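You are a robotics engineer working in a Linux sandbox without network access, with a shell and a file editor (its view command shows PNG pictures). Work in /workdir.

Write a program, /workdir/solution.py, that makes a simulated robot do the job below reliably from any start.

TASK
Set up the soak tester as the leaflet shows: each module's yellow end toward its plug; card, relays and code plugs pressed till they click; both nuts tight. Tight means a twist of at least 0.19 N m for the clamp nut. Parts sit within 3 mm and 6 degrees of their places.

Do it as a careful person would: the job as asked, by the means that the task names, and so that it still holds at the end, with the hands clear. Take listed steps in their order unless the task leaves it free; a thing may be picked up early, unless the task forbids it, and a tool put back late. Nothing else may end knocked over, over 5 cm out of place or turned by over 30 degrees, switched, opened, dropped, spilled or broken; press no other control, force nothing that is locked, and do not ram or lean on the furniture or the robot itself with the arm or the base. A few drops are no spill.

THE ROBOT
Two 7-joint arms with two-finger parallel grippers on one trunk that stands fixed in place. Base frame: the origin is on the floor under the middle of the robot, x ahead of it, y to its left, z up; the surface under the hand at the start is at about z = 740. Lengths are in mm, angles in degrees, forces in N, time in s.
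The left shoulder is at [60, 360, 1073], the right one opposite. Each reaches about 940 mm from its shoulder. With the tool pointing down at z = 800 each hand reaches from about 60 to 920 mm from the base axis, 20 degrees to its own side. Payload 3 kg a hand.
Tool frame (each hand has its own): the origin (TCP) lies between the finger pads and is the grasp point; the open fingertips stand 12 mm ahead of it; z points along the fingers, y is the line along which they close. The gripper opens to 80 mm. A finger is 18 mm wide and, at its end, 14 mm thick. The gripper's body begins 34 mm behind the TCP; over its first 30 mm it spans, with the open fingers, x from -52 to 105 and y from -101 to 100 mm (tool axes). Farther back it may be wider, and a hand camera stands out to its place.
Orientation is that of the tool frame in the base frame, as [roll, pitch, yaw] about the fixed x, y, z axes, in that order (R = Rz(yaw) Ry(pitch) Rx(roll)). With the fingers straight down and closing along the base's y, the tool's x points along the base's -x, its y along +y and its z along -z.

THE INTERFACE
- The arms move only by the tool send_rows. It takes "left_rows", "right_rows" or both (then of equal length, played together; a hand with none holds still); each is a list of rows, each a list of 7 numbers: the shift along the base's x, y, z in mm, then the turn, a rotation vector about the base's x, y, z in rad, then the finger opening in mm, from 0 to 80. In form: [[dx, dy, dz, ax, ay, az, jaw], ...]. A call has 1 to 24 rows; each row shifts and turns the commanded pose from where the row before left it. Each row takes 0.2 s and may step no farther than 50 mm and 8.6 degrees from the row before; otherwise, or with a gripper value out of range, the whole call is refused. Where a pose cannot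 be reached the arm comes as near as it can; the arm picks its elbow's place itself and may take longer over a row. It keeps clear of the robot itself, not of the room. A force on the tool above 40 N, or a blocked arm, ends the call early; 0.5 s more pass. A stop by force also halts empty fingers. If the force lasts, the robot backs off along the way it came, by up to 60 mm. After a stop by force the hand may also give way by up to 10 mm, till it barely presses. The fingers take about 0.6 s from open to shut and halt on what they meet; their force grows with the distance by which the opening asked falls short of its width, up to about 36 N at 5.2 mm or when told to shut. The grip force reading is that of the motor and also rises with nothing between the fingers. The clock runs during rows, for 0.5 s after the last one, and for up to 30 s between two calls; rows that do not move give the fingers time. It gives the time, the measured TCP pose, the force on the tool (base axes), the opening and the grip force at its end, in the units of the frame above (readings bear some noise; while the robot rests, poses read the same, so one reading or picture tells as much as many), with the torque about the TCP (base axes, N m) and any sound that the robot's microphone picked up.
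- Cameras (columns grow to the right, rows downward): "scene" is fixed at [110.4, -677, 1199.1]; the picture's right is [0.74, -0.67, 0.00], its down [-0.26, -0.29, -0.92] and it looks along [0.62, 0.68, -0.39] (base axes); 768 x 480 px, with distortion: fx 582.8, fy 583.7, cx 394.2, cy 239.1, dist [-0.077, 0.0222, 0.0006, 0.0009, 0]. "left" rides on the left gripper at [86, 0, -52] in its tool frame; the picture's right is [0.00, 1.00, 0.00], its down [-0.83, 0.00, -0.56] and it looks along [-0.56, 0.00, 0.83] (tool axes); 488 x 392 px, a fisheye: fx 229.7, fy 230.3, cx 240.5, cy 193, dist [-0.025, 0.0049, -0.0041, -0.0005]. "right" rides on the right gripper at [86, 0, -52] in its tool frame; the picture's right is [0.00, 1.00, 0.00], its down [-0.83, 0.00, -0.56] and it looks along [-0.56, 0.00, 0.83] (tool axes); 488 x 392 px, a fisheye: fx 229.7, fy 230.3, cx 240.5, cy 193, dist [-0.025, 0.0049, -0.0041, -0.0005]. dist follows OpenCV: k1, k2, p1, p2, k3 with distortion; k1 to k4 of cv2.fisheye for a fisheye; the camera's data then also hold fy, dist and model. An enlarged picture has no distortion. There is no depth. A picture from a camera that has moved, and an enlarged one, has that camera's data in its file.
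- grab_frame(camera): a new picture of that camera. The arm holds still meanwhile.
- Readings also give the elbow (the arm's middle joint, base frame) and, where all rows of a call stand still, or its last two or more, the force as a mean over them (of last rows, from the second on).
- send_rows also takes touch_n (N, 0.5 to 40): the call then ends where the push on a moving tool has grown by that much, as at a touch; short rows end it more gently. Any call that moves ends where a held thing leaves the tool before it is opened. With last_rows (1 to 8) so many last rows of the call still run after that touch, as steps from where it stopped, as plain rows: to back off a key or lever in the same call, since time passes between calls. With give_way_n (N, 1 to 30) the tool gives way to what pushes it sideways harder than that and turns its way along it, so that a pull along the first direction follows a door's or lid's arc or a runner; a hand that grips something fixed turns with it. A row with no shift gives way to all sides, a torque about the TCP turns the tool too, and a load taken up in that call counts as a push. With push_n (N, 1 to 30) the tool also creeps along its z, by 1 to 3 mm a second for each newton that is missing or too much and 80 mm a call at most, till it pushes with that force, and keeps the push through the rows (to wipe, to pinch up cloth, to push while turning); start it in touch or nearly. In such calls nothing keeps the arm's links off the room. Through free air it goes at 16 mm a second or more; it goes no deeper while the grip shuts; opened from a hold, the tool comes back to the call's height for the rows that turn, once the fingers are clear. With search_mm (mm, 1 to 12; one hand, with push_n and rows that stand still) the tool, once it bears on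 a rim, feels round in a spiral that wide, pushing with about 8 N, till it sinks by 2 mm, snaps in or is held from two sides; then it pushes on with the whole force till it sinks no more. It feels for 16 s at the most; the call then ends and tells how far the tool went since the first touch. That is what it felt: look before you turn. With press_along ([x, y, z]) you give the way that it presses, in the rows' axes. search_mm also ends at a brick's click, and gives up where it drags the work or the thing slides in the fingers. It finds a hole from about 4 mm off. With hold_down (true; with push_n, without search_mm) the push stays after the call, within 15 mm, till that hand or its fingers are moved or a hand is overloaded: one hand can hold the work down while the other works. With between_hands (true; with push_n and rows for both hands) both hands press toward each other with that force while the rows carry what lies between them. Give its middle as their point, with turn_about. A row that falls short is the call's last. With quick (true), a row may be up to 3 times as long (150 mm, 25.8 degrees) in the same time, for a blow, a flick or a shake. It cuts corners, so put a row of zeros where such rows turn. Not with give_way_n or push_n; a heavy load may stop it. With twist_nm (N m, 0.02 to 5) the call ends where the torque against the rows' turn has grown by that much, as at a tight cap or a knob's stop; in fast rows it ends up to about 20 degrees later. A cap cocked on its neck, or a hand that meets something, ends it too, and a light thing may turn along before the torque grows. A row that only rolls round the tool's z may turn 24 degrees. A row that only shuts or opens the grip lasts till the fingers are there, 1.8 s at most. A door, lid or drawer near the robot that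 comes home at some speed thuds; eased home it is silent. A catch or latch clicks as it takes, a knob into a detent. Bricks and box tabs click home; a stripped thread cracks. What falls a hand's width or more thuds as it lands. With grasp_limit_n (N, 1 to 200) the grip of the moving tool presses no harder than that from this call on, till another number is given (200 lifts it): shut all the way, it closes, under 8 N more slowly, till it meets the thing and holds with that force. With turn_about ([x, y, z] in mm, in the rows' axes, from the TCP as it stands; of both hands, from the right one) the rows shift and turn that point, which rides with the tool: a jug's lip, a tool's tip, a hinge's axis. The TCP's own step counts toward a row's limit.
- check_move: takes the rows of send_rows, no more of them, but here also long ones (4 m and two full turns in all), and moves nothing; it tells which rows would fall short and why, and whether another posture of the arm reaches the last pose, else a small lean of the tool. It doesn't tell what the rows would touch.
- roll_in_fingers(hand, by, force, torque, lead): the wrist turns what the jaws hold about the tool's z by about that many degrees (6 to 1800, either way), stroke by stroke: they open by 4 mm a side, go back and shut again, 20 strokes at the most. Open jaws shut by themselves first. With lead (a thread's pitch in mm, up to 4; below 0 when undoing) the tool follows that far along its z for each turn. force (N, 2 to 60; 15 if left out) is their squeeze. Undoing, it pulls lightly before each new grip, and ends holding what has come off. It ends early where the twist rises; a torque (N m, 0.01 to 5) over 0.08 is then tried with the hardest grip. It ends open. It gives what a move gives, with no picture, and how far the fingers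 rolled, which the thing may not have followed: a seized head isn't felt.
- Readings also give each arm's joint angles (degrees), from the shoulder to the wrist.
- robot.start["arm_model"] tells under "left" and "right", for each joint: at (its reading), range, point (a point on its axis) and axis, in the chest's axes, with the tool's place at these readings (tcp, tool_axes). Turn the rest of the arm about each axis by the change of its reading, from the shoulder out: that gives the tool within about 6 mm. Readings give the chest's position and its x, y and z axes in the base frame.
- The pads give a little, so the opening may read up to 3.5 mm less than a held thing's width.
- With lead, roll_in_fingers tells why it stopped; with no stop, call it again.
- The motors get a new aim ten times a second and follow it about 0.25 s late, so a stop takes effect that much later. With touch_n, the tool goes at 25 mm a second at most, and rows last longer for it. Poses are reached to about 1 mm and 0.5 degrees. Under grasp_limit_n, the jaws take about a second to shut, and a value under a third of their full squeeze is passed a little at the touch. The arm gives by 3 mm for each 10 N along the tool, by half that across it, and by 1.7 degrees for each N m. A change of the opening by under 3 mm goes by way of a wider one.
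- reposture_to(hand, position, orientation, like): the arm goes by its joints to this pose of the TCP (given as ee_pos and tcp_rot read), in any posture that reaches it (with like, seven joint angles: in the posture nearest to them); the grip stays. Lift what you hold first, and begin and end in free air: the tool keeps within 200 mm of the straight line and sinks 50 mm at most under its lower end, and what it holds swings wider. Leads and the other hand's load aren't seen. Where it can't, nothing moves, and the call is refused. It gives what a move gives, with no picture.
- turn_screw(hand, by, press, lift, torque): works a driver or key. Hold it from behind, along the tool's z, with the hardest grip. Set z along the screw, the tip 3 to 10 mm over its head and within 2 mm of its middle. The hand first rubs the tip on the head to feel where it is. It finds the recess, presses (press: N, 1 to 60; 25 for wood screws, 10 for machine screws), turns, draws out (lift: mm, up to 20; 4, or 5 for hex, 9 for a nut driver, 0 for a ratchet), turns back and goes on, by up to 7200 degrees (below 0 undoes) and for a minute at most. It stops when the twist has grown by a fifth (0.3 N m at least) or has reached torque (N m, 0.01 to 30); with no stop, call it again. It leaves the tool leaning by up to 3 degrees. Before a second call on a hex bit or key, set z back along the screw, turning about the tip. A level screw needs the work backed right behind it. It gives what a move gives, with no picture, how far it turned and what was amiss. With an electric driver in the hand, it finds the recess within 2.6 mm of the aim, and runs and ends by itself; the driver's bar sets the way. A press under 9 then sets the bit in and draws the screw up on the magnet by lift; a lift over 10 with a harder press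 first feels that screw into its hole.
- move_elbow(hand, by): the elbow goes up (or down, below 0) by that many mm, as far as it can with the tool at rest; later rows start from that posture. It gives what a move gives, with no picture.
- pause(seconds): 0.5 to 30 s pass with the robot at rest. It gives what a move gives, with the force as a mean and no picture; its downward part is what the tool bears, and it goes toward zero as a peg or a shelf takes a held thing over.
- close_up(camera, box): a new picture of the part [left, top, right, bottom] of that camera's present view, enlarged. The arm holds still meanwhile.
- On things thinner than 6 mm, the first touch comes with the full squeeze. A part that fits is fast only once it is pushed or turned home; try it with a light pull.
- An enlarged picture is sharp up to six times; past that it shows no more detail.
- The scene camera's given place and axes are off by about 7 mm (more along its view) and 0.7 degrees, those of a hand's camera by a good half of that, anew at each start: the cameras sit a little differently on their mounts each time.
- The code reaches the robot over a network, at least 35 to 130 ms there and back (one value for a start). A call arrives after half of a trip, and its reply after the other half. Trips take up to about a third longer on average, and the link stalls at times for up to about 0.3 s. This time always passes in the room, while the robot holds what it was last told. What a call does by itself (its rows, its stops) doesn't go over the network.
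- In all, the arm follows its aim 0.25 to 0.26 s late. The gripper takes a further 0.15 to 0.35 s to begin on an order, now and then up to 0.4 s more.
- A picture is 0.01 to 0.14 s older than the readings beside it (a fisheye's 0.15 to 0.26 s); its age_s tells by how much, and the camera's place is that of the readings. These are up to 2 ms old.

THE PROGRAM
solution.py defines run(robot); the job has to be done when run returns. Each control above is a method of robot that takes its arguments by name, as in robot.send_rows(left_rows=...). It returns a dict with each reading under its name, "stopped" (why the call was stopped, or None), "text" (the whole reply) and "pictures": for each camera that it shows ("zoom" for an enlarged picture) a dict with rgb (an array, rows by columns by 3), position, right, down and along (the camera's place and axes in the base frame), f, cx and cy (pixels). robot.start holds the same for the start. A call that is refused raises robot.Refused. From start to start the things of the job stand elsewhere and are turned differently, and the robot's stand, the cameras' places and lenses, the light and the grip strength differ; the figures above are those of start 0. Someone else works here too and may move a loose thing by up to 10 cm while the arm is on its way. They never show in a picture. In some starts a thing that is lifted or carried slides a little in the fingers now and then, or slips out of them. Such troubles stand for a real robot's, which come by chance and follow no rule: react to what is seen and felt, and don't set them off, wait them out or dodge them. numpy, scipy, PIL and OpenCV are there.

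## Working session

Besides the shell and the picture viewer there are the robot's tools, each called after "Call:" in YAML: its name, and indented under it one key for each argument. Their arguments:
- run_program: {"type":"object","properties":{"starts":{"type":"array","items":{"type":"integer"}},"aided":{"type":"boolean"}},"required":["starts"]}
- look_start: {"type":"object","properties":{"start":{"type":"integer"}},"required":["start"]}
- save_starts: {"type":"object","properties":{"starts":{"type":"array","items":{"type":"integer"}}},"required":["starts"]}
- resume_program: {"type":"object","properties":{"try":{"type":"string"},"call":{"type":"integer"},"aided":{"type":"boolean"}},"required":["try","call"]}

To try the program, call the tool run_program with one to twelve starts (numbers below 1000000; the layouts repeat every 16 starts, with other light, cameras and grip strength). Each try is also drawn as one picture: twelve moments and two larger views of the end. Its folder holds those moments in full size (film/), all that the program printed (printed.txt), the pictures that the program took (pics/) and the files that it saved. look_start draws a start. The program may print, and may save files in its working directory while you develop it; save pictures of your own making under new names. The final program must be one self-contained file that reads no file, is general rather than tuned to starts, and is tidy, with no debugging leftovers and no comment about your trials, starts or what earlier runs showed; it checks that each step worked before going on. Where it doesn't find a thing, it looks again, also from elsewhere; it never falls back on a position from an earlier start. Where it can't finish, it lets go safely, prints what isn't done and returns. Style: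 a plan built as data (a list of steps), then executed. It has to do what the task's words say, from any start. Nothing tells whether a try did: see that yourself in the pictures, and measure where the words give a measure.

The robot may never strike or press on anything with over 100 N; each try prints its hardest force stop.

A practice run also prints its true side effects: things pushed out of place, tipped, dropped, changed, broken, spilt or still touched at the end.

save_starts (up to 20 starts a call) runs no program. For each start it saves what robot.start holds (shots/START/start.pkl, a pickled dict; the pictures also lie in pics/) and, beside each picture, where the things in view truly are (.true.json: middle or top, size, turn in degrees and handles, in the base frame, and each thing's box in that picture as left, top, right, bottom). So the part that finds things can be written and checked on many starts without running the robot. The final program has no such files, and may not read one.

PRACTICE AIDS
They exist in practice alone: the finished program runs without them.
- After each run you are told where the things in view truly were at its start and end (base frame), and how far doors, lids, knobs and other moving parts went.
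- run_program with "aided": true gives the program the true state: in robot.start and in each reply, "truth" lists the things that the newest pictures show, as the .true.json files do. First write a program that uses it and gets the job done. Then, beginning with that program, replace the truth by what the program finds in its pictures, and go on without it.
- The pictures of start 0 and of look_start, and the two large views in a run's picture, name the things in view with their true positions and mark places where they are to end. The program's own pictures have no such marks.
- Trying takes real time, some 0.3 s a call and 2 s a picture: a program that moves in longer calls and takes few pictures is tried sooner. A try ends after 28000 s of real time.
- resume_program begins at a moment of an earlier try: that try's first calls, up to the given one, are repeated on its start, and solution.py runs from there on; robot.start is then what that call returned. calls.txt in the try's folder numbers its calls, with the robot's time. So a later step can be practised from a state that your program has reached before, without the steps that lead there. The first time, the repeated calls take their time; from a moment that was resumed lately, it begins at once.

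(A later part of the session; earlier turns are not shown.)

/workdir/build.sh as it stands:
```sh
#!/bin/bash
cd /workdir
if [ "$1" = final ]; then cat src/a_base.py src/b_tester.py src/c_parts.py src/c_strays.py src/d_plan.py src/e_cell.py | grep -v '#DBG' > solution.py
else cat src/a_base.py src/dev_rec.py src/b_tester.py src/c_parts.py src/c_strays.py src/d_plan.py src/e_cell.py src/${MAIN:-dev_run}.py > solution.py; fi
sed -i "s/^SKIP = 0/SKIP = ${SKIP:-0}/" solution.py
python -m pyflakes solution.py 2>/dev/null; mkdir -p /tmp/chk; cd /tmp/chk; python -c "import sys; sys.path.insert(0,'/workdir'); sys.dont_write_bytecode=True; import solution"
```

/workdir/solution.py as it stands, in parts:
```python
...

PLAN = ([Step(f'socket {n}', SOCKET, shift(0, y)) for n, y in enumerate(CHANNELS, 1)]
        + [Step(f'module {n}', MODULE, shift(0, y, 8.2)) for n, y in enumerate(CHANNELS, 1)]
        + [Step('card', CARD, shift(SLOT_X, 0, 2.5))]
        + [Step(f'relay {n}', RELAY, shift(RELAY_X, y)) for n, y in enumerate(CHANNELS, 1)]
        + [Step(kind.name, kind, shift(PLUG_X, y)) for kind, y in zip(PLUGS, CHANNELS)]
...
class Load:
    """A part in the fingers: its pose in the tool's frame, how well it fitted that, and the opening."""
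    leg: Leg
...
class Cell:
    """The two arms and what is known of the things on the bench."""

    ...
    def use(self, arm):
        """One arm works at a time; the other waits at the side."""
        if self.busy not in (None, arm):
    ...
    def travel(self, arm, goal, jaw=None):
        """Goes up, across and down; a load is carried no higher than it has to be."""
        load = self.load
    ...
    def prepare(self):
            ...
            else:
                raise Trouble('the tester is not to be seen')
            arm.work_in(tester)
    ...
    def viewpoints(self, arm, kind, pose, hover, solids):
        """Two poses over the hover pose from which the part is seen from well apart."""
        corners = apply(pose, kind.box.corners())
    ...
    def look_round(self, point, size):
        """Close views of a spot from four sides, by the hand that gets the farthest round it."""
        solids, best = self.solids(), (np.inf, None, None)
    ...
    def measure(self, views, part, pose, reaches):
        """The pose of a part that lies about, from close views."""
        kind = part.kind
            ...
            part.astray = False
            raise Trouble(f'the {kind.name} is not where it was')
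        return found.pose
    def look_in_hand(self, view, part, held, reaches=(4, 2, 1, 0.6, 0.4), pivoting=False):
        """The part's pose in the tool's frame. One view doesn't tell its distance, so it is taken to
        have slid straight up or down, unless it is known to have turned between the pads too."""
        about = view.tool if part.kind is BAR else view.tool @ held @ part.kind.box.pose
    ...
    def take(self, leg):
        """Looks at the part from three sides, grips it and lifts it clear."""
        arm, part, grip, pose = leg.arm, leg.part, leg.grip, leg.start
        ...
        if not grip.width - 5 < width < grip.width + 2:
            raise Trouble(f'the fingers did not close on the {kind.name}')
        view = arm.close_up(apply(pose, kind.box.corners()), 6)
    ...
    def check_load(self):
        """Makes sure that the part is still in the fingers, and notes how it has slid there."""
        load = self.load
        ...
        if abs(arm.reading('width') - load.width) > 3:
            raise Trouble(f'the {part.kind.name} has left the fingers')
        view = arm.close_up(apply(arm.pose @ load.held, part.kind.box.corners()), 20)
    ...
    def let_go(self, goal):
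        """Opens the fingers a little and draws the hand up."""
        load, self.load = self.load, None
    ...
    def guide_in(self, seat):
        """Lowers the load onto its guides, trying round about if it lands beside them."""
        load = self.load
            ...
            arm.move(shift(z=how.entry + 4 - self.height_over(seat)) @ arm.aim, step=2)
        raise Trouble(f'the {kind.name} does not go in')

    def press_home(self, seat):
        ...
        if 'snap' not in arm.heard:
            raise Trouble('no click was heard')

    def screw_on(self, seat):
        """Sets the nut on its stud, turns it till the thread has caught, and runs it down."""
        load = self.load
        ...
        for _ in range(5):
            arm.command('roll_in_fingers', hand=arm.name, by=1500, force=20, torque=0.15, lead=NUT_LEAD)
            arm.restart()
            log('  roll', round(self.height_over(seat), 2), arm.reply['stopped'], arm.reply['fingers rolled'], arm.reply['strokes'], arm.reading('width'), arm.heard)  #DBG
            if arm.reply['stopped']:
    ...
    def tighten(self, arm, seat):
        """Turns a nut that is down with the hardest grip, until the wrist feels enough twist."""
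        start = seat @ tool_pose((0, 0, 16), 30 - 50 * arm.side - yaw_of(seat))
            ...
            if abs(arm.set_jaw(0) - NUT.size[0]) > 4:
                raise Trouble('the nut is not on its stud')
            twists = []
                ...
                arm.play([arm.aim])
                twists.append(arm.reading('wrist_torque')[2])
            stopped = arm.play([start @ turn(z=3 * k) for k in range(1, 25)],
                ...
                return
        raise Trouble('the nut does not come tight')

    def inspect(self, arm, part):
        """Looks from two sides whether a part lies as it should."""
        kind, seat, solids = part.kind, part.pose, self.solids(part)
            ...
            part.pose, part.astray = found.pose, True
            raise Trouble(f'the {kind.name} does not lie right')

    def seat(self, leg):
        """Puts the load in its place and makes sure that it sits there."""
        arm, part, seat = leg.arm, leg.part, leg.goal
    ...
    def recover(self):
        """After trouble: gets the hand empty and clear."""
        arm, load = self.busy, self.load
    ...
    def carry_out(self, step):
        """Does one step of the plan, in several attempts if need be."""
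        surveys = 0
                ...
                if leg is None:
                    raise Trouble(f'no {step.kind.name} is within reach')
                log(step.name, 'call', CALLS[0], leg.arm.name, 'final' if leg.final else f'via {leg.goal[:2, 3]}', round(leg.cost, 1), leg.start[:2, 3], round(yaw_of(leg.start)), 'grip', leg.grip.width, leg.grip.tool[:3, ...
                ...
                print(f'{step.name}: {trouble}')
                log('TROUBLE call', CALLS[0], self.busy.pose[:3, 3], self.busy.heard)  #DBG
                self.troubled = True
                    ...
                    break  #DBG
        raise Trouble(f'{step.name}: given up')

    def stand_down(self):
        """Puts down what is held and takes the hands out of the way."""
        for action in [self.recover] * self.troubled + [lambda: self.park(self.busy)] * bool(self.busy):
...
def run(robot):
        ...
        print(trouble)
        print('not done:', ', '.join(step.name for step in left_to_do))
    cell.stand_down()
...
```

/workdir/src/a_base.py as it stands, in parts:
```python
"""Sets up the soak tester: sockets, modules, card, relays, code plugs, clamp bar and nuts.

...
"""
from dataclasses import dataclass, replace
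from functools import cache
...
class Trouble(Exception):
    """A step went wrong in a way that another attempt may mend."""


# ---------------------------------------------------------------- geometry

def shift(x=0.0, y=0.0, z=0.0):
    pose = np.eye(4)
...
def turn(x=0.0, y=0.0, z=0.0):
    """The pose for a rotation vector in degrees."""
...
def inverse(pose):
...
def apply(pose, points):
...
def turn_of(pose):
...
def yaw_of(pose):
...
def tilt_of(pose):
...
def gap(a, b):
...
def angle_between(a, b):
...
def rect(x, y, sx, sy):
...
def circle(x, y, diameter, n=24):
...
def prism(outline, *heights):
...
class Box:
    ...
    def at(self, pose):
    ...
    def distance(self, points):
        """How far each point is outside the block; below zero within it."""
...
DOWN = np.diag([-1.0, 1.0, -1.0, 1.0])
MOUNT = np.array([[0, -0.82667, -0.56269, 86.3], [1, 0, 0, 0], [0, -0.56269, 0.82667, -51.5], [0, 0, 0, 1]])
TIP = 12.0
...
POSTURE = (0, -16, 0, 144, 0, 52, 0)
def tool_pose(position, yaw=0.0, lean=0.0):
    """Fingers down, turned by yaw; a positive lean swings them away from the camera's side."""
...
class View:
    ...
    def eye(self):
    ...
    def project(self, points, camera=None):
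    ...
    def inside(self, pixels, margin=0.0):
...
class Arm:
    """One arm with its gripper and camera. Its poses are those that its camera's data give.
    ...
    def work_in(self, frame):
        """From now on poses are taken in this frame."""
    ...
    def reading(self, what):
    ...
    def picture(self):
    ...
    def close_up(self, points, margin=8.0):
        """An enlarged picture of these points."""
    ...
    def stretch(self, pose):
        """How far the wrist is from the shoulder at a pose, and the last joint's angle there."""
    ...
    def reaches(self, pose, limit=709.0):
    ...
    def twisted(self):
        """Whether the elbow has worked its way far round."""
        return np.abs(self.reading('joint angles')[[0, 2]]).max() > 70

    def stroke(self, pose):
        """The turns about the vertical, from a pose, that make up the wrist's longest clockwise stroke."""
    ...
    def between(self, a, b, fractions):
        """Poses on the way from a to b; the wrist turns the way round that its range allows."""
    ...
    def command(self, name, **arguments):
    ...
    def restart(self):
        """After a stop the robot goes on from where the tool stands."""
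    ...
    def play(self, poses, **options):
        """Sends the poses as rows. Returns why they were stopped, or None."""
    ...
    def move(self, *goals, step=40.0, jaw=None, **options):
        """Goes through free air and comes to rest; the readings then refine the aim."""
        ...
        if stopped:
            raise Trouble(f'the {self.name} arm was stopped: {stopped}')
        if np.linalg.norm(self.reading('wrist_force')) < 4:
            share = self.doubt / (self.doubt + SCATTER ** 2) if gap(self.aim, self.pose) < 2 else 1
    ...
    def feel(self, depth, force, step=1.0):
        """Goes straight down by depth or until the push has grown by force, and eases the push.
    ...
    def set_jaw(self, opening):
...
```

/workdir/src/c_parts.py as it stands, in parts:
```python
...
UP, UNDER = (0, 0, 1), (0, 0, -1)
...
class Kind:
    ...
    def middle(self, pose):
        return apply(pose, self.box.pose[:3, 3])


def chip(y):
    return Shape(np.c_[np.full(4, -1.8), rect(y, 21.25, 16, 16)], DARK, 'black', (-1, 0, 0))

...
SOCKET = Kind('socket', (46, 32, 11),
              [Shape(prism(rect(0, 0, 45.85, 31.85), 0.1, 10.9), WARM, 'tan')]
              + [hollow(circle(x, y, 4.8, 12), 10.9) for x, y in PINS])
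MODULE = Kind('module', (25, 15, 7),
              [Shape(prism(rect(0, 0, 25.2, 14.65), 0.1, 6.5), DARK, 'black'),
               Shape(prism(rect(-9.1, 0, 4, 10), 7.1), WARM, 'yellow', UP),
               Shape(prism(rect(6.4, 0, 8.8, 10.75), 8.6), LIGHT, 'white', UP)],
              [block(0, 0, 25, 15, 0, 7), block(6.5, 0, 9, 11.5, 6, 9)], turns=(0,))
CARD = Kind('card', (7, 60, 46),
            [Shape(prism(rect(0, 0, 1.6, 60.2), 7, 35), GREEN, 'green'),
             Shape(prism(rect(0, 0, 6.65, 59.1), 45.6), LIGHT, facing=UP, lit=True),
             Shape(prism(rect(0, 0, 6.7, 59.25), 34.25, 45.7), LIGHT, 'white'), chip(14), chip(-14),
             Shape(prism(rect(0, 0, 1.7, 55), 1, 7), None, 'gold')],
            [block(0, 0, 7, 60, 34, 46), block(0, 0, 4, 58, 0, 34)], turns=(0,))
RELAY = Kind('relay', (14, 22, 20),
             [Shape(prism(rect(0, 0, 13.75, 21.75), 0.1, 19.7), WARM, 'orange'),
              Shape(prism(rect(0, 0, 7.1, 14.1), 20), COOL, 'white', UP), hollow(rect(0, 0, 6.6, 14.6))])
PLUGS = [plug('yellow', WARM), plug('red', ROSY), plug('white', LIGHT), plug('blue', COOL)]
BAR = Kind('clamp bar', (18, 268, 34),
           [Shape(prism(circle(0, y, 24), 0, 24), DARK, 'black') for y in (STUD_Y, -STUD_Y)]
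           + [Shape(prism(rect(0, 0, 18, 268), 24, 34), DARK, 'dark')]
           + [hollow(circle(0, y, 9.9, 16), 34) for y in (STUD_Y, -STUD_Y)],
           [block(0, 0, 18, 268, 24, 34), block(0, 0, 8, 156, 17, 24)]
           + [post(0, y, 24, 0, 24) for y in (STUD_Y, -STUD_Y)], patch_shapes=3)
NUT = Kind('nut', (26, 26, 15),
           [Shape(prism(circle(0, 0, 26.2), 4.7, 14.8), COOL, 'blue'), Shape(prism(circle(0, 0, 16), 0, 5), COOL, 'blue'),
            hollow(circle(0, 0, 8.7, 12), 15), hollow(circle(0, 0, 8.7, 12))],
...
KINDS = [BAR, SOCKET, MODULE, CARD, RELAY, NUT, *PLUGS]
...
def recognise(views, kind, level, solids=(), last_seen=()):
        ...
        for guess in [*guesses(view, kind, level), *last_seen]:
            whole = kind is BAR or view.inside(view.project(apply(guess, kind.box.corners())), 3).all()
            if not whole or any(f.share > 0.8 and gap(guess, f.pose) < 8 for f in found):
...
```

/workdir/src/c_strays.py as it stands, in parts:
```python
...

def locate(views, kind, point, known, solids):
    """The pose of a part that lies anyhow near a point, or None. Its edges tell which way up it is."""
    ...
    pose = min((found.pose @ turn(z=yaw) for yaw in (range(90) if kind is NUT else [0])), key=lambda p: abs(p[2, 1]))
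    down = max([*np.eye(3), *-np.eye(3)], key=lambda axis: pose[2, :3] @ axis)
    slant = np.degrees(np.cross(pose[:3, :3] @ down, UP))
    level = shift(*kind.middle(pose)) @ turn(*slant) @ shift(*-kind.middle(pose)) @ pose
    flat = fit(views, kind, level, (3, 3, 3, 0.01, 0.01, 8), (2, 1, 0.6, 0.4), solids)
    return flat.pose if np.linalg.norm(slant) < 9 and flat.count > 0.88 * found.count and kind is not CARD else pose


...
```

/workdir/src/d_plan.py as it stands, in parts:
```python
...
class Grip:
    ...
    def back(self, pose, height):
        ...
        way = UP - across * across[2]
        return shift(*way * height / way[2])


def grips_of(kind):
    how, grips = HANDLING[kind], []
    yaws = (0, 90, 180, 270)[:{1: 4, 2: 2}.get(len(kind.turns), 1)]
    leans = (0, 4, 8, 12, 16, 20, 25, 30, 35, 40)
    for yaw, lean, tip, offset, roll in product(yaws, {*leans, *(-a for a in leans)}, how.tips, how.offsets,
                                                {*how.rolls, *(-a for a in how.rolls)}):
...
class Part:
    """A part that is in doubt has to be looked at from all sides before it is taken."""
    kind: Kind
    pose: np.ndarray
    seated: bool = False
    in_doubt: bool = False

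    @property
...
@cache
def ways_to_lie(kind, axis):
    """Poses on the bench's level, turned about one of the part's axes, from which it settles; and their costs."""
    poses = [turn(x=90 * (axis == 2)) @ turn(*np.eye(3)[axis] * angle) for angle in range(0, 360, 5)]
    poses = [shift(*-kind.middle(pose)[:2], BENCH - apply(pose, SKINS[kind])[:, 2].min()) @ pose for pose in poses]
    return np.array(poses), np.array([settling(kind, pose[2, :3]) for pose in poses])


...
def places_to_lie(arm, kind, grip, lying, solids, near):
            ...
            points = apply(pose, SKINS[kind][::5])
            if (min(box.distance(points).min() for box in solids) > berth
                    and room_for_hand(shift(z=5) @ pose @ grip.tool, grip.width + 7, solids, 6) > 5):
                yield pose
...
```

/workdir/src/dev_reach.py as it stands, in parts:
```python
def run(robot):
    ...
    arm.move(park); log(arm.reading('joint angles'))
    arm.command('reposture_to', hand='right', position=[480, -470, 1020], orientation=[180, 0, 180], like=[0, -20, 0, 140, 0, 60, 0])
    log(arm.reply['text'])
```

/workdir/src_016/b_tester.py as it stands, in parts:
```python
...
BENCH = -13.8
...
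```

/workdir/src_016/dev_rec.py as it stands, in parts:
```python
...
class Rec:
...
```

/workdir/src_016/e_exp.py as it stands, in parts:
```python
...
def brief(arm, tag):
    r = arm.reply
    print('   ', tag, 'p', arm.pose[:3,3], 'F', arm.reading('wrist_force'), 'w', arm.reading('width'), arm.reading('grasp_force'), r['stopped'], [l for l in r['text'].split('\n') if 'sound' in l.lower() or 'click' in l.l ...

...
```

View /workdir/start0/pics/000_scene.png

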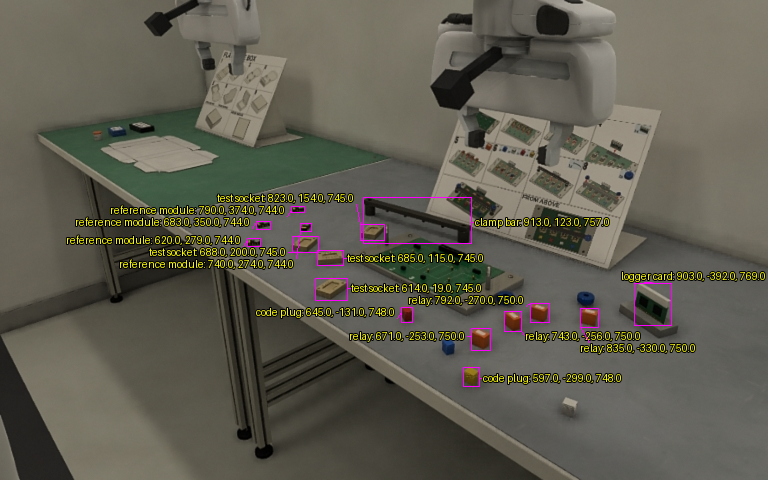

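```bash
cd /workdir && cp src/e_cell.py src/old_e_cell.py && python - <<'EOF'
import re
def sub(path, old, new, count=1):
    s=open(path).read()
    assert s.count(old)>=1, (path, old[:60])
    assert count!=1 or s.count(old)==1, ('many', old[:60])
    open(path,'w').write(s.replace(old,new))
A,C,S,D,E=[f'src/{n}.py' for n in ('a_base','c_parts','c_strays','d_plan','e_cell')]
sub(A,'from dataclasses import dataclass, replace','from collections import defaultdict\nfrom contextlib import suppress\nfrom dataclasses import dataclass, replace')
sub(A,'''    """A step went wrong in a way that another attempt may mend."""
''','''    """A step went wrong in a way that another attempt may mend."""


class OutOfReach(Trouble):
    """An arm fell short of a pose."""
''')
sub(A,'''            raise Trouble(f'the {self.name} arm was stopped: {stopped}')
        if np.linalg''','''            raise (OutOfReach if stopped == 'out of reach' else Trouble)(f'the {self.name} arm was stopped: {stopped}')
        if np.linalg''')
sub(C,'''        return apply(pose, self.box.pose[:3, 3])
''','''        return apply(pose, self.box.pose[:3, 3])

    def corners(self, pose):
        return apply(pose, self.box.corners())
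''')
sub(C,"view.project(apply(guess, kind.box.corners()))","view.project(kind.corners(guess))")
sub(S,'''def locate(views''','''def levelled(kind, pose):
    """The pose after the part has tipped about its middle onto the face that it would come to lie on."""
    faces = np.eye(3)[:1] if kind is CARD else np.eye(3)
    up = pose[:3, :3] @ max([*faces, *-faces], key=lambda axis: pose[2, :3] @ axis)
    slant = np.degrees(np.cross(up, UP) / np.sinc(np.arccos(min(up[2], 1)) / np.pi))
    return shift(*kind.middle(pose)) @ turn(*slant) @ shift(*-kind.middle(pose)) @ pose


def locate(views''')
sub(S,'''    down = max([*np.eye(3), *-np.eye(3)], key=lambda axis: pose[2, :3] @ axis)
    slant = np.degrees(np.cross(pose[:3, :3] @ down, UP))
    level = shift(*kind.middle(pose)) @ turn(*slant) @ shift(*-kind.middle(pose)) @ pose
    flat = fit(views, kind, level, (3, 3, 3, 0.01, 0.01, 8), (2, 1, 0.6, 0.4), solids)
    return flat.pose if np.linalg.norm(slant) < 9 and flat.count > 0.88 * found.count and kind is not CARD else pose
''','''    flat = fit(views, kind, levelled(kind, pose), (3, 3, 3, 0.01, 0.01, 8), (2, 1, 0.6, 0.4), solids)
    lies_flat = kind is not CARD and angle_between(pose, levelled(kind, pose)) < 9 and flat.count > 0.88 * found.count
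    return flat.pose if lies_flat else pose
''')
sub(D,'''    """A part that is in doubt has to be looked at from all sides before it is taken."""
    kind: Kind
    pose: np.ndarray
    seated: bool = False
    in_doubt: bool = False
''','''    kind: Kind
    pose: np.ndarray
    seated: bool = False
''')
sub(D,'''@cache
def ways_to_lie(kind, axis):
    """Poses on the bench's level, turned about one of the part's axes, from which it settles; and their costs."""
    poses = [turn(x=90 * (axis == 2)) @ turn(*np.eye(3)[axis] * angle) for angle in range(0, 360, 5)]
    poses = [shift(*-kind.middle(pose)[:2], BENCH - apply(pose, SKINS[kind])[:, 2].min()) @ pose for pose in poses]
''','''def grounded(kind, pose):
    return shift(z=BENCH - apply(pose, SKINS[kind])[:, 2].min()) @ pose


@cache
def ways_to_lie(kind, axis):
    """Poses on the bench, turned about one of the part's axes, and what it costs to let it go in each."""
    poses = [turn(x=90 * (axis == 2)) @ turn(*np.eye(3)[axis] * angle) for angle in range(0, 360, 5)]
    poses = [grounded(kind, shift(*-kind.middle(pose)) @ pose) for pose in poses]
''')
EOF
cat > src/e_cell.py <<'EOF'


# ---------------------------------------------------------------- the work

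@dataclass
class Step:
    """One item of the plan; its action is the name of a method of the cell."""
    action: str
    name: str
    kind: Kind
    seat: np.ndarray


NUT_SEATS = (('left', shift(STUD_X, STUD_Y, 34)), ('right', shift(STUD_X, -STUD_Y, 34)))
PLAN = ([Step('install', f'socket {n}', SOCKET, shift(0, y)) for n, y in enumerate(CHANNELS, 1)]
        + [Step('install', f'module {n}', MODULE, shift(0, y, 8.2)) for n, y in enumerate(CHANNELS, 1)]
        + [Step('install', 'card', CARD, shift(SLOT_X, 0, 2.5))]
        + [Step('install', f'relay {n}', RELAY, shift(RELAY_X, y)) for n, y in enumerate(CHANNELS, 1)]
        + [Step('install', kind.name, kind, shift(PLUG_X, y)) for kind, y in zip(PLUGS, CHANNELS)]
        + [Step('install', 'clamp bar', BAR, shift(STUD_X))]
        + [Step('install', f'{side} nut', NUT, seat) for side, seat in NUT_SEATS]
        + [Step('tighten', f'{side} nut', NUT, seat) for side, seat in NUT_SEATS[::-1]])

ATTEMPTS, CARRIES = 10, 7
HAND_OVER_COST = 14.0
SEARCH = ((0, 0), (1.1, 0), (-1.1, 0), (0, 0.9), (0, -0.9), (2.2, 0), (-2.2, 0),
          (1.2, 1.1), (-1.2, -1.1), (1.2, -1.1), (-1.2, 1.1), (3.3, 0), (-3.3, 0))
NUT_LEAD, NUT_TORQUES = 1.25, (0.34, 0.28, 0.24, 0.24)
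SURVEYS = (((-100, 130, 226), (-100, 330, 226)),
           ((-60, 50, 200), (-60, 240, 200), (-70, 440, 200)),
           ((-140, 90, 260), (-140, 390, 260)))


@dataclass
class Load:
    """A part in the fingers: its pose in the tool's frame, how well it fitted that, and the opening."""
    leg: Leg
    held: np.ndarray
    share: float
    width: float


def sits(kind, pose, seat):
    """Whether a part at this pose is in its seat."""
    offs = [inverse(seat) @ pose @ turn(z=yaw) for yaw in kind.turns]
    return any(np.hypot(*off[:2, 3]) < 2 and off[2, 3] < 1.3
               and (tilt_of(off) if kind is NUT else np.linalg.norm(turn_of(off))) < 3.5 for off in offs)


class Cell:
    """The two arms and what is known of the things on the bench."""

    def __init__(self, robot):
        self.arms = [Arm(robot, 'left'), Arm(robot, 'right')]
        self.parts, self.holder, self.leaflet = [], [], []
        self.busy, self.load, self.lost_near = None, None, {}

    def solids(self, without=None):
        return (TESTER + self.holder + self.leaflet
                + [box.at(part.pose) for part in self.parts if part is not without for box in part.kind.solids])

    def by_colour(self, without=None):
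        """The blocks of the known things, by the colours that they may show."""
        known = defaultdict(lambda: list(self.leaflet))
        known['green'] += [PLATE]
        for colour in ('black', 'dark'):
            known[colour] += TESTER[1:] + self.holder
        for part in self.parts:
            for colour in PAINT[part.kind] if part is not without else ():
                known[colour].append(part.kind.box.at(part.pose))
        return known

    def loose(self, kind):
        return [part for part in self.parts if part.kind is kind and not part.seated]

    def missing(self, kind):
        return (sum(step.kind is kind and step.action == 'install' for step in PLAN)
                - sum(part.kind is kind for part in self.parts))

    def lose(self, part, pose):
        """Forgets a part whose pose is no longer sure, but for where to look for it."""
        self.parts.remove(part)
        self.lost_near[part.kind] = part.kind.middle(pose)

    # ---- moving about

    def park(self, arm):
        place = [480, 470 * arm.side, 1020]
        goal = inverse(arm.frame) @ tool_pose(place)
        with suppress(OutOfReach):
            arm.move(shift(z=max(0, goal[2, 3] - 160 - arm.aim[2, 3])) @ arm.aim, goal, step=45)
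        if arm.twisted() or gap(arm.aim, goal) > 10:
            log('  REPOSTURE', arm.name, arm.reading('joint angles').round())  #DBG
            arm.command('reposture_to', hand=arm.name, position=place, orientation=[180, 0, 180], like=list(POSTURE))
            arm.restart()

    def use(self, arm):
        """One arm works at a time; the other waits at the side."""
        if self.busy and (self.busy is not arm or arm.twisted()):
            self.park(self.busy)
        self.busy = arm

    def travel(self, arm, goal, jaw=None):
        """Goes up, across and down; a load is carried no higher than it has to be."""
        load = self.load
        solids = self.solids(load and load.leg.part)
        opening = load.width if load else max(arm.reading('width'), jaw or 0)
        if jaw and room_for_hand(arm.aim, opening, solids) < 4:
            arm.move(shift(z=45) @ arm.aim, step=20)
        start = arm.aim

        def clear(stops, berth):
            return all(room_for_hand(pose, opening, solids, berth + 1) > berth
                       and (not load or room_for_part(load.leg.part.kind, pose @ load.held, solids, 7) > 6)
                       for a, b in zip(stops, stops[1:]) for pose in
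                       arm.between(a, b, np.linspace(0, 1, int(max(gap(a, b) / 8, angle_between(a, b) / 4)) + 2)))

        def way(height, corner):
            a, b = (shift(z=max(0, height - pose[2, 3])) @ pose for pose in (start, goal))
            if not corner:
                return [a, b]
            middle = arm.between(a, b, [0.5])[0]
            middle[:2, 3] = (a[0, 3], b[1, 3]) if a[0, 3] < b[0, 3] else (b[0, 3], a[1, 3])
            return [a, middle, b]

        if not load and gap(start, goal) < 150 and clear([start, goal], 6):
            arm.move(goal, step=25, jaw=jaw)
            return
        lowest = min(start[2, 3], goal[2, 3])
        if load and gap(start, goal) > 30:
            lowest = max(lowest, BENCH + 24 + goal[2, 3] - load.leg.part.kind.corners(goal @ load.held)[:, 2].min())
        for height, corner in product(np.arange(lowest, 240, 6), (False, True) if load else (False,)):
            stops = way(height, corner)
            if clear(stops, 6 if load else 20):
                break
        else:
            stops = way(140, False)
        stops = [start, *stops, goal]
        arm.move(*(b for a, b in zip(stops, stops[1:]) if gap(a, b) > 0.1 or b is goal),
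                 step=25 if load else 40, jaw=jaw)

    # ---- looking

    def prepare(self):
        """Each hand finds the tester and learns its camera's place and its fingers' reach."""
        for arm in self.arms:
            self.park(arm)
        for arm in self.arms:
            self.use(arm)
            for x, y in ((680, 110), (640, 0), (680, 250), (600, 150)):
                arm.move(tool_pose([x, y * arm.side, 980]))
                arm.gain = bench_gain(arm.picture())
                tester = find_tester(arm.picture())
                if tester is not None:
                    break
            else:
                raise Trouble('the tester is not to be seen')
            arm.work_in(tester)
            for attempt in range(3):
                try:
                    calibrate(arm)
                    gauge_fingers(arm)
                    break
                except Trouble:
                    if attempt == 2:
                        raise
                    arm.move(shift(z=60) @ arm.aim, step=20)

    def survey(self, round_number=0):
        """Looks the bench over with both hands and notes the upright loose parts anew. Returns the views."""
        seen, wide = [], []
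        for arm in sorted(self.arms, key=lambda a: a is not self.busy):
            self.use(arm)
            zooms = []
            for x, y, z in SURVEYS[round_number % len(SURVEYS)]:
                self.travel(arm, tool_pose([x, y * arm.side, z]), jaw=80)
                wide.append(arm.picture())
                zooms += [arm.close_up(prism(rect(middle, y * arm.side, depth, 270), BENCH), 0)
                          for middle, depth in ((-140, 200), (60, 240))]
            seen.append((zooms, wide[-len(zooms) // 2:]))
        self.leaflet = self.leaflet or [box for box in [find_leaflet(wide)] if box]
        before = [part for part in self.parts if not (part.seated or part.astray)]
        self.parts = [part for part in self.parts if part.seated]
        dump('survey', 'bar', [v for zooms, whole in seen for v in zooms + whole], [(p.kind.name, p.pose) for p in before + self.parts])  #DBG
        for kind in KINDS:
            level = BENCH + (6 if kind is CARD else 0)
            solids = [PLATE] + [box.at(part.pose) for part in self.parts for box in part.kind.solids]
            solids += self.holder * (kind is not CARD)
            last_seen = [part.pose for part in before if part.kind is kind]
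            found = [f for zooms, whole in seen if self.missing(kind)
                     for f in recognise(zooms + whole * (kind is BAR), kind, level, solids, last_seen)]
            for f in distinct(found, kind)[:self.missing(kind)]:
                self.parts.append(Part(kind, f.pose))
                if kind is CARD:
                    self.holder = [HOLDER.at(shift(*f.pose[:3, 3]) @ turn(z=yaw_of(f.pose)))]
        log('survey', round_number, {k.name: self.missing(k) for k in KINDS if self.missing(k)}, [b.pose[:2, 3] for b in self.leaflet])  #DBG
        return [view for zooms, _ in seen for view in zooms]

    def take_stock(self, kind, round_number):
        """Surveys the bench, and looks closely at whatever may be a lost part of this kind."""
        undisturbed = [part.pose for part in self.loose(kind) if not part.astray]
        views = self.survey(round_number)
        near = [self.lost_near[kind]] if kind in self.lost_near else []
        for part in self.loose(kind):
            if near and all(gap(part.pose, pose) > 3 for pose in undisturbed):
                self.review(part)
        if not self.missing(kind):
            return
        spots = []
        for spot, _ in sorted(odd_patches(views, kind, self.by_colour()),
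                              key=lambda patch: patch[1] + sum(np.linalg.norm(patch[0] - p) for p in near) / 80):
            if all(np.linalg.norm(spot - other) > max(kind.size) for other in spots):
                spots.append(spot)
        log('  odd', near, spots[:6])  #DBG
        for spot in spots[:3] + near:
            pose = self.examine(kind, spot) if self.missing(kind) else None
            if pose is not None:
                self.parts.append(Part(kind, pose))

    def look_round(self, point, size):
        """Close views of a spot from four sides, by the hand that gets the farthest round it."""
        solids, best = self.solids(), (np.inf, None, [])
        for arm in self.arms:
            options = []
            for yaw, lean, ahead, back in product(range(-135, 136, 45), (0, 15, 30), (0, 40, 80), (0, 50)):
                tool = tool_pose(point, yaw, lean) @ shift(-ahead, 0, -70 - 0.8 * min(size, 120) - back)
                ray = (tool @ MOUNT)[:3, 3] - point
                ray /= np.linalg.norm(ray)
                if ray[2] > 0.57 and arm.reaches(tool, 700) and room_for_hand(tool, 80, solids, 21) > 20:
                    options.append((tool, ray, back / 250))
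            chosen = sorted(options, key=lambda option: option[1][2] - option[2])[-1:]
            while len(chosen) < min(4, len(options)):
                chosen.append(min(options, key=lambda option: max(option[1] @ c[1] for c in chosen) + option[2]))
            bunching = sum(a[1] @ b[1] for a, b in combinations(chosen, 2)) - 0.1 * (arm is self.busy)
            if len(chosen) == 4 and bunching < best[0]:
                best = (bunching, arm, [option[0] for option in chosen])
        _, arm, tools = best
        views = []
        for tool in sorted(tools, key=lambda tool: arm.stretch(tool)[1]):
            self.use(arm)
            with suppress(OutOfReach):
                self.travel(arm, tool, jaw=80)
            views.append(arm.close_up(prism(circle(*point[:2], size + 24), point[2]), 14))
        return views

    def examine(self, kind, point, part=None):
        """The pose of a part that lies anyhow near a point, or None if no new one is there."""
        views, solids = self.look_round(point, max(kind.size)), self.solids(part)
        dump('examine', kind.name, views, (point, [(p.kind.name, p.pose) for p in self.parts if p is not part]))  #DBG
        pose = locate(views, kind, point, self.by_colour(part), solids) if views else None
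        log(' ->', None if pose is None else (kind.middle(pose), pose[2, :3], round(yaw_of(pose))), 'call', CALLS[0])  #DBG
        if pose is None or any(box.distance(kind.middle(pose)[None])[0] < -1 for box in solids):
            return None
        return pose

    def review(self, part):
        """Sees which way up a part lies that may have tumbled."""
        pose = self.examine(part.kind, part.kind.middle(part.pose), part)
        part.pose = part.pose if pose is None else pose

    def viewpoints(self, arm, kind, pose, hover, solids):
        """Two poses over the hover pose from which the part is seen from well apart."""
        corners = kind.corners(pose)
        axes, rays = turn(z=yaw_of(hover @ DOWN)), []
        for ahead, aside, up in product((-20, 10, 40, 70), (0, 50, -50), np.array([35, 70]) + 0.4 * max(kind.size)):
            tool = shift(*apply(axes, [ahead, aside, up])) @ hover
            lens = arm.lens(tool)
            if (arm.reaches(tool) and lens.inside(lens.project(corners), 12).all()
                    and room_for_hand(tool, 80, solids, 16) > 15):
                ray = lens.eye - corners.mean(0)
                rays.append((tool, ray / np.linalg.norm(ray)))
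        if len(rays) < 2:
            return [shift(z=up) @ hover for up in (90, 45)]
        last = (hover @ MOUNT)[:3, 3] - corners.mean(0)
        last /= np.linalg.norm(last)
        a, b = min(combinations(rays, 2), key=lambda p: max(p[0][1] @ p[1][1], p[0][1] @ last, p[1][1] @ last)
                   - 0.05 * max(p[0][1][2], p[1][1][2]))
        return sorted((a[0], b[0]), key=lambda tool: -tool[2, 3])

    def measure(self, views, part, pose, reaches):
        """The pose of a part that lies about, from close views."""
        kind = part.kind
        lean = 0.15 if kind is not CARD and angle_between(part.pose, levelled(kind, part.pose)) < 1.5 else 3
        yaw = 0.01 if kind is NUT and abs(pose[2, 2]) > 0.99 else 15
        spread = (6, 6, 1 if len(views) > 1 else 0.1, lean, lean, yaw)
        found = fit(views, kind, pose, spread, reaches, self.solids(part))
        log('  seen', len(views), (found.pose - pose)[:3, 3], round(found.share, 2), round(found.last_share, 2), 'z', round(found.pose[2, 3], 1))  #DBG
        doubtful = found.share < 0.7 and kind is not BAR and coloured(views[0], kind, found.pose) < 0.15
        if doubtful or found.share < 0.55 or found.last_share < 0.42:
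            dump('miss', kind.name, views, pose)  #DBG
            raise Trouble(f'the {kind.name} is not where it was')
        return found.pose

    def look_in_hand(self, view, part, held, reaches=(4, 2, 1, 0.6, 0.4), pivoting=False):
        """The part's pose in the tool's frame. One view doesn't tell its distance, so it is taken to
        have slid straight up or down, unless it may have turned between the pads too."""
        about = view.tool if part.kind is BAR else view.tool @ held @ part.kind.box.pose
        axes = shift(*about[:3, 3]) @ turn(z=yaw_of(view.tool @ DOWN))
        spread = (1, 0.5, 3, 0.3, 6, 0.7) if pivoting or part.kind is BAR else (0.02, 0.5, 3, 0.3, 0.02, 0.5)
        found = fit([view], part.kind, view.tool @ held, spread, reaches, self.solids(part), axes)
        return replace(found, pose=inverse(view.tool) @ found.pose)

    # ---- choosing the way

    def toward_seat(self, parts, step):
        """The next carry of one of these parts: straight to the seat, or to a spot for a better grip."""
        best, bound = None, np.inf
        parts = [part for part in parts if tilt_of(part.pose) < 30]
        for part in parts:
            leg = best_leg(self.arms, part, step.seat, self.solids(part), True, bound)
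            best, bound = (leg, leg.cost) if leg else (best, bound)
        if not parts or step.kind is CARD or bound < HAND_OVER_COST:
            return best
        for spot in free_spots(step.kind, self.solids(), (-120, step.seat[1, 3] / 2 + 40 * (step.kind is not NUT))):
            second = best_leg(self.arms, Part(step.kind, spot), step.seat, self.solids(), True, bound - HAND_OVER_COST)
            for part in parts if second else ():
                rest = second.cost + HAND_OVER_COST
                leg = best_leg(self.arms, part, spot, self.solids(part), False, 2 * (bound - rest))
                best, bound = (leg, leg.cost / 2 + rest) if leg else (best, bound)
        return best

    def from_lying(self, part, step):
        """The next carry of a part that has fallen over; it is laid down so that it can be taken on from there."""
        kind, solids = part.kind, self.solids(part)
        leg = flat_card_leg(self.arms, part, step.seat, solids) if kind is CARD else None
        if leg:
            return leg
        legs = list(islice(righting_legs(self.arms, part, solids), 24))
        for leg in legs:
            after = Part(kind, grounded(kind, levelled(kind, leg.goal)))
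            if kind is CARD and after.pose[2, 0] < 0:
                onward = flat_card_leg(self.arms, after, step.seat, solids)
            else:
                onward = not after.astray or next(righting_legs(self.arms, after, solids), None)
            if onward:
                return leg
        return legs[0] if legs else None

    def choose(self, step):
        """The next carry for a step. A part that has gone astray comes first, since it may be in the way."""
        loose = self.loose(step.kind)
        for part in loose:
            leg = part.astray and (self.toward_seat([part], step) or self.from_lying(part, step))
            if leg:
                return leg
        leg = self.toward_seat([part for part in loose if not part.astray], step)
        if leg is None:
            raise Trouble(f'no {step.kind.name} is within reach')
        return leg

    # ---- taking and putting

    def take(self, leg):
        """Looks at the part from three sides, grips it and lifts it clear."""
        arm, part, grip, pose = leg.arm, leg.part, leg.grip, leg.start
        kind, solids = part.kind, self.solids(part)
        self.use(arm)
        rise = grip.back(pose, kind.corners(pose)[:, 2].max() + TIP + 14 - (pose @ grip.tool)[2, 3])
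        first, second = self.viewpoints(arm, kind, pose, rise @ pose @ grip.tool, solids)
        self.travel(arm, first, jaw=80)
        views = [arm.close_up(kind.corners(pose), 14)]
        pose = self.measure(views, part, pose, (6, 3, 1.5, 0.7))
        self.travel(arm, second)
        views.append(arm.close_up(kind.corners(pose)))
        pose = self.measure(views, part, pose, (3, 1.5, 0.7))
        arm.set_jaw(grip.width + 9)
        self.travel(arm, rise @ pose @ grip.tool)
        views.append(arm.close_up(kind.corners(pose)))
        part.pose = pose = self.measure(views, part, pose, (1.5, 0.8, 0.5, 0.4))
        arm.move(shift(z=arm.overhang) @ pose @ grip.tool, step=6, touch_n=8)
        width = arm.set_jaw(0)
        if not grip.width - 5 < width < grip.width + 2:
            raise Trouble(f'the fingers did not close on the {kind.name}')
        view = arm.close_up(kind.corners(pose), 6)
        held = grip.centred(inverse(view.tool) @ pose)
        found = self.look_in_hand(view, part, held)
        log('  grip', width, (view.tool @ (found.pose - held))[:3, 3], turn_of(found.pose @ inverse(held)), round(found.share, 2))  #DBG
        dump('take', kind.name, views + [view], pose)  #DBG
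        self.load = Load(leg, found.pose, found.share, width)
        arm.move(shift(z=16 if kind is CARD or part.astray else 8) @ arm.aim, step=5)

    def check_load(self):
        """Makes sure that the part is still in the fingers, and notes how it has slid there."""
        load = self.load
        arm, part = load.leg.arm, load.leg.part
        if abs(arm.reading('width') - load.width) > 3:
            raise Trouble(f'the {part.kind.name} has left the fingers')
        view = arm.close_up(part.kind.corners(arm.pose @ load.held), 20)
        now = self.look_in_hand(view, part, load.held, (1, 0.6, 0.4))
        if now.share < 0.85 * load.share:
            slid = [inverse(view.tool) @ shift(z=-depth) @ view.tool @ load.held for depth in (0, 3, 6)]
            fits = [self.look_in_hand(view, part, held, (2.5, 1.5, 1, 0.6, 0.4)) for held in slid]
            now = max([now, *fits], key=lambda found: found.count)
        if now.share < 0.65 * load.share or part.kind is CARD and load.leg.grip.rough:
            log('  PIVOT?', round(now.share, 2))  #DBG
            now = self.look_in_hand(view, part, now.pose, pivoting=True)
        log('  hand', (view.tool @ (now.pose - load.held))[:3, 3], turn_of(now.pose @ inverse(load.held)), round(now.share, 2), arm.reading('width'))  #DBG
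        dump('hand', part.kind.name, [view], view.tool @ load.held)  #DBG
        if now.share > 0.6 * load.share:
            load.held = now.pose

    def height_over(self, goal):
        return (self.load.leg.arm.pose @ self.load.held)[2, 3] - goal[2, 3]

    def let_go(self, goal):
        """Opens the fingers a little and draws the hand up."""
        load, self.load = self.load, None
        arm, part = load.leg.arm, load.leg.part
        arm.set_jaw(load.width + 5)
        part.pose = goal
        arm.move(load.leg.grip.back(goal, np.ptp(part.kind.corners(goal)[:, 2]) + 18) @ arm.aim, step=8)

    def set_down(self, goal):
        """Puts the load on the bench; let go at a slant, it tips onto a face."""
        load = self.load
        arm, part = load.leg.arm, load.leg.part
        height = 16 if part.kind is CARD else 9
        self.travel(arm, shift(z=height) @ goal @ inverse(load.held))
        self.check_load()
        arm.move(shift(z=height - 2) @ goal @ inverse(load.held), step=3)
        arm.feel(height + 4, 3)
        log('  down', round(self.height_over(goal), 2), arm.reading('joint angles').round())  #DBG
        self.let_go(goal)
        if part.astray:
            part.pose = grounded(part.kind, levelled(part.kind, goal))

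    def guide_in(self, seat):
        """Lowers the load onto its guides, trying round about if it lands beside them."""
        load = self.load
        arm, kind = load.leg.arm, load.leg.part.kind
        how, solids = HANDLING[kind], self.solids(load.leg.part)
        tool = seat @ inverse(load.held)
        release = next((lift for lift in np.arange(0, how.drop, 0.25)
                        if room_for_hand(shift(z=lift - arm.overhang) @ tool, load.width + 5, solids) > 0.2), how.drop)
        for n, across in enumerate(SEARCH):
            if n % 3 == 2:
                self.check_load()
                tool = seat @ inverse(load.held)
            aim = shift(*apply(turn(z=yaw_of(tool @ DOWN)), [*across, 0])) @ tool
            for height in (5, 3.5, 2)[n > 0:]:
                arm.move(shift(z=how.entry + height) @ aim, step=2)
            log('  over', across, (arm.pose - aim)[:2, 3], end='')  #DBG
            arm.feel(how.entry + 2 - (release - 0.5 if release else -3), 10 if how.clicks else 8)
            log(' left', round(self.height_over(seat), 2), 'of', release, (arm.pose - aim)[:2, 3], arm.reading('wrist_force'), arm.heard)  #DBG
            if 'snap' in arm.heard or self.height_over(seat) < max(min(release + 1, how.entry - 1.4), how.entry - 3):
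                return release
            arm.move(shift(z=how.entry + 4 - self.height_over(seat)) @ arm.aim, step=2)
        raise Trouble(f'the {kind.name} does not go in')

    def press_home(self, seat):
        arm = self.load.leg.arm
        for force in (15, 22, 30):
            if 'snap' not in arm.heard:
                arm.feel(self.height_over(seat) + 0.7 * force, force)
                log('  press', force, round(self.height_over(seat), 2), arm.heard)  #DBG
        if 'snap' not in arm.heard:
            raise Trouble('no click was heard')

    def screw_on(self, seat):
        """Sets the nut on its stud, turns it till the thread has caught, and runs it down."""
        load = self.load
        arm = load.leg.arm
        yaws = arm.stroke(seat @ inverse(load.held))
        for height, step in ((8, 40), (5, 2), (3.5, 2), (2, 2)):
            arm.move(shift(z=HANDLING[NUT].entry + height) @ seat @ turn(z=yaws[0]) @ inverse(load.held), step=step)
        arm.feel(9, 4)
        log('  on stud', round(self.height_over(seat), 2), (arm.pose @ load.held - seat)[:2, 3], arm.reading('wrist_force'), CALLS[0], yaws[0], yaws[-1])  #DBG
        arm.play([arm.aim @ turn(z=yaws[0] - yaw) for yaw in yaws], push_n=5)
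        arm.restart()
        log('  caught', round(self.height_over(seat), 2), (arm.pose @ load.held - seat)[:2, 3], arm.reading('wrist_force'), arm.reply['stopped'])  #DBG
        for _ in range(6):
            arm.command('roll_in_fingers', hand=arm.name, by=1500, force=20, torque=0.15, lead=NUT_LEAD)
            arm.restart()
            log('  roll', round(self.height_over(seat), 2), arm.reply['stopped'], arm.reply['fingers rolled'], arm.reply['strokes'], arm.reading('width'), arm.heard)  #DBG
            if arm.reading('width') < NUT.size[0] - 5:
                raise Trouble('the nut has left its stud')
            if arm.reply['stopped'] and self.height_over(seat) < 2.5:
                break
        arm.jaw = load.width = NUT.size[0] + 10

    def inspect(self, arm, part):
        """Looks from two sides whether a part lies as it should."""
        kind, seat, solids = part.kind, part.pose, self.solids(part)
        views = [arm.close_up(kind.corners(seat), 12)]
        self.travel(arm, self.viewpoints(arm, kind, seat, arm.aim, solids)[1])
        views.append(arm.close_up(kind.corners(seat), 12))
        found = fit(views, kind, seat, (2, 2, 2, 4, 4, 0.01 if kind is NUT else 4), (3, 1.5, 0.8, 0.5), solids)
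        log('  seated', (inverse(seat) @ found.pose)[:3, 3], turn_of(inverse(seat) @ found.pose), round(found.share, 2))  #DBG
        dump('seated', kind.name, views, seat)  #DBG
        if found.share < 0.5 or not sits(kind, found.pose, seat):
            self.lose(part, seat)
            raise Trouble(f'the {kind.name} does not lie right')

    def put_in(self, seat):
        """Puts the load in its place and makes sure that it sits there."""
        load = self.load
        arm, part, how = load.leg.arm, load.leg.part, HANDLING[load.leg.part.kind]
        self.travel(arm, shift(z=how.entry + 8) @ seat @ inverse(load.held))
        self.check_load()
        arm.heard = ''
        if part.kind is NUT:
            self.screw_on(seat)
        else:
            release = self.guide_in(seat)
            if how.clicks:
                self.press_home(seat)
            elif self.height_over(seat) > release + 1:
                arm.feel(self.height_over(seat) - release + 6, 12)
                log('  more', round(self.height_over(seat), 2))  #DBG
        part.seated = how.clicks
        self.let_go(seat)
        if not how.clicks:
            self.inspect(arm, part)
            part.seated = True

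    def put_back(self):
        """Puts the load down where it came from, or else on a free spot."""
        load = self.load
        arm, part, grip = load.leg.arm, load.leg.part, load.leg.grip
        kind, solids = part.kind, self.solids(part)
        if PLATE.distance((arm.pose @ load.held)[None, :3, 3] * [1, 1, 0])[0] < 1:
            arm.move(shift(z=HANDLING[kind].entry + 8) @ arm.aim, step=4)
        places = places_to_lie(arm, kind, grip, best_way_to_lie(kind, grip)[1], solids, arm.aim[:2, 3])
        self.set_down(next(places, part.pose) if part.astray else part.pose)

    def recover(self):
        """After trouble: gets the hand empty and clear."""
        arm, load = self.busy, self.load
        arm.play([arm.aim] * 3)
        if load and abs(arm.reading('width') - load.width) < 3:
            self.put_back()
            self.lose(load.leg.part, load.leg.part.pose)
            return
        if load:
            log('LOST', load.leg.part.kind.name, 'from', load.leg.start[:3, 3], 'stop', arm.aim[:3, 3], 'call', CALLS[0], arm.heard)  #DBG
            self.lose(load.leg.part, arm.pose @ load.held)
        self.load = None
        arm.set_jaw(arm.reading('width') + 6)
        with suppress(OutOfReach):
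            arm.move(shift(z=max(0, 90 - arm.aim[2, 3])) @ arm.aim, step=10)

    # ---- the steps of the plan

    def install(self, step):
        """Brings a part to its seat, in as many carries as it takes."""
        for _ in range(CARRIES):
            for part in self.parts:
                if part.kind is step.kind and sits(step.kind, part.pose, step.seat):
                    part.seated = part.seated or not HANDLING[step.kind].clicks
                    if part.seated:
                        return
            leg = self.choose(step)
            log(step.name, 'call', CALLS[0], leg.arm.name, 'final' if leg.final else f'via {leg.goal[:2, 3]} {leg.goal[2, :3]}', round(leg.cost, 1), leg.start[:2, 3], round(yaw_of(leg.start)), 'grip', leg.grip.width, leg.grip.tool[:3, 3], turn_of(leg.grip.tool @ DOWN).round())  #DBG
            self.take(leg)
            if leg.final:
                self.put_in(leg.goal)
                return
            self.set_down(leg.goal)
            if tilt_of(leg.goal) > 1 or tilt_of(leg.start) > 30:
                self.review(leg.part)
        raise Trouble(f'the {step.kind.name} does not come to stand')

    def tighten(self, step):
        """Turns a nut that is down with the hardest grip, until the wrist feels enough twist."""
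        arm = max(self.arms, key=lambda arm: arm.side * step.seat[1, 3])
        start = step.seat @ tool_pose((0, 0, 16), 30 - 50 * arm.side)
        self.use(arm)
        self.travel(arm, shift(z=30) @ start, jaw=NUT.size[0] + 12)
        for torque in NUT_TORQUES:
            arm.move(start, step=6, touch_n=8)
            if abs(arm.set_jaw(0) - NUT.size[0]) > 4:
                raise Trouble('the nut is not on its stud')
            twists = []
            for _ in range(3):
                arm.play([arm.aim])
                twists.append(arm.reading('wrist_torque')[2])
            stopped = arm.play([start @ turn(z=3 * k) for k in range(1, 25)],
                               twist_nm=max(torque - float(np.mean(twists)), 0.1))
            log('  twist', torque, np.round(twists, 2), stopped and stopped[:90], arm.reading('wrist_torque')[2], arm.reading('grasp_force'), arm.heard)  #DBG
            arm.set_jaw(NUT.size[0] + 12)
            if stopped and 'torque' in stopped:
                arm.move(shift(z=45) @ arm.aim, step=8)
                return
        raise Trouble('the nut does not come tight')

    def carry_out(self, step):
        """Does one step of the plan, in several attempts if need be."""
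        for attempt in range(ATTEMPTS):
            try:
                if attempt:
                    self.recover()
                    self.take_stock(step.kind, attempt - 1)
                getattr(self, step.action)(step)
                return
            except Trouble as trouble:
                print(f'{step.name}: {str(trouble)[:110]}')
                log('TROUBLE call', CALLS[0], self.busy.pose[:3, 3], self.busy.heard, self.busy.reading('joint angles').round())  #DBG
                if attempt > 5:  #DBG
                    break  #DBG
        raise Trouble(f'{step.name}: given up')

    def stand_down(self):
        """Puts down what is held and takes the hands out of the way."""
        for action in (self.recover, lambda: self.park(self.busy)) if self.busy else ():
            try:
                action()
            except Trouble as trouble:
                print(trouble)


def run(robot):
    cell, left_to_do = Cell(robot), list(PLAN)
    try:
        cell.prepare()
        cell.survey()
        while left_to_do:
            cell.carry_out(left_to_do[0])
            del left_to_do[0]
    except Trouble as trouble:
        print(trouble)
        print('not done:', ', '.join(f'{step.action} {step.name}' for step in left_to_do))
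    cell.stand_down()
EOF
python - <<'EOF'
p='/workdir/src/d_plan.py'; s=open(p).read()
s=s.replace('''        return shift(*way * height / way[2])
''','''        return shift(*way * height / way[2])

    def centred(self, held):
        """The pose in the hand after the pads have squared the part up and brought it to their middle."""
        middle = apply(held, self.tool[:3, 3])
        squaring = np.degrees(np.cross(held[:3, :3] @ self.tool[:3, 1], [0, 1, 0]))
        return shift(middle[0], 0, middle[2]) @ turn(*squaring) @ shift(*-middle) @ held
''')
open(p,'w').write(s)
EOF
cat > src/dev_run.py <<'EOF'


def run(robot):
    robot = Rec(robot)
    cell = resumed(robot)
    try:
        if cell is None:
            cell = Cell(robot)
            cell.prepare()
            cell.survey()
        for step in PLAN[SKIP:]:
            keep(cell)
            cell.carry_out(step)
    except Trouble as trouble:
        print('NOT DONE', trouble)
    cell.stand_down()
EOF
./build.sh; cat /tmp/t_out.txt
```

```text
(no output)
```

```bash
cd /workdir && python - <<'EOF'
def sub(path, old, new):
    s=open(path).read()
    assert s.count(old)==1, (path, s.count(old), old[:60])
    open(path,'w').write(s.replace(old,new))
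sub('src/d_plan.py','''            if (min(box.distance(points).min() for box in solids) > berth
''','''            if (points[:, 0].min() > -235 and min(box.distance(points).min() for box in solids) > berth
''')
sub('src/e_cell.py','''                if kind is CARD:
                    self.holder =''','''                if kind is CARD and CARD not in self.lost_near:
                    self.holder =''')
EOF
ls runs | tr '\n' ' '; cat mk_strays.py; cat /tmp/t_out.txt
```

```text
002_start0 003_start0 004_start0 005_start0 006_start0 007_start0 008_start0 009_start0 009_start1 010_start10 010_start12 010_start15 010_start2 010_start3 010_start4 010_start5 010_start6 010_start7 010_start9 011_start0 012_start0 013_start0 014_start0 014_start1 014_start10 014_start11 014_start2 014_start3 014_start4 014_start5 014_start6 014_start7 014_start8 014_start9 015_start0 015_start10 015_start13 015_start2 015_start4 015_start9 016_start16 016_start17 016_start18 016_start19 016_start21 016_start22 016_start24 016_start26 016_start28 016_start29 016_start30 016_start31 017_start0 017_start10 017_start12 017_start2 017_start3 017_start4 017_start6 017_start8 018_start0 from off import *
import off
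S=[]
for d in sorted(glob.glob('runs/017_*')):
    name=d.split('/')[1]
    R=records(name)
    for tag,kind,views,info in dumps(name,R):
        if tag=='stray' and views:
            S.append((name,kind.name,[(v.data,v.camera,v.tool,v.opening,v.gain) for v in views],info))
pickle.dump(S,open('/tmp/strays.pkl','wb'))
for i,(n,k,vs,(c,t,known)) in enumerate(S): print(i,n[9:],k,np.round(c,1),t['yaw'],t['tilt'],t['foot_top_z'],len(vs))
print(S[0][3][1])
```

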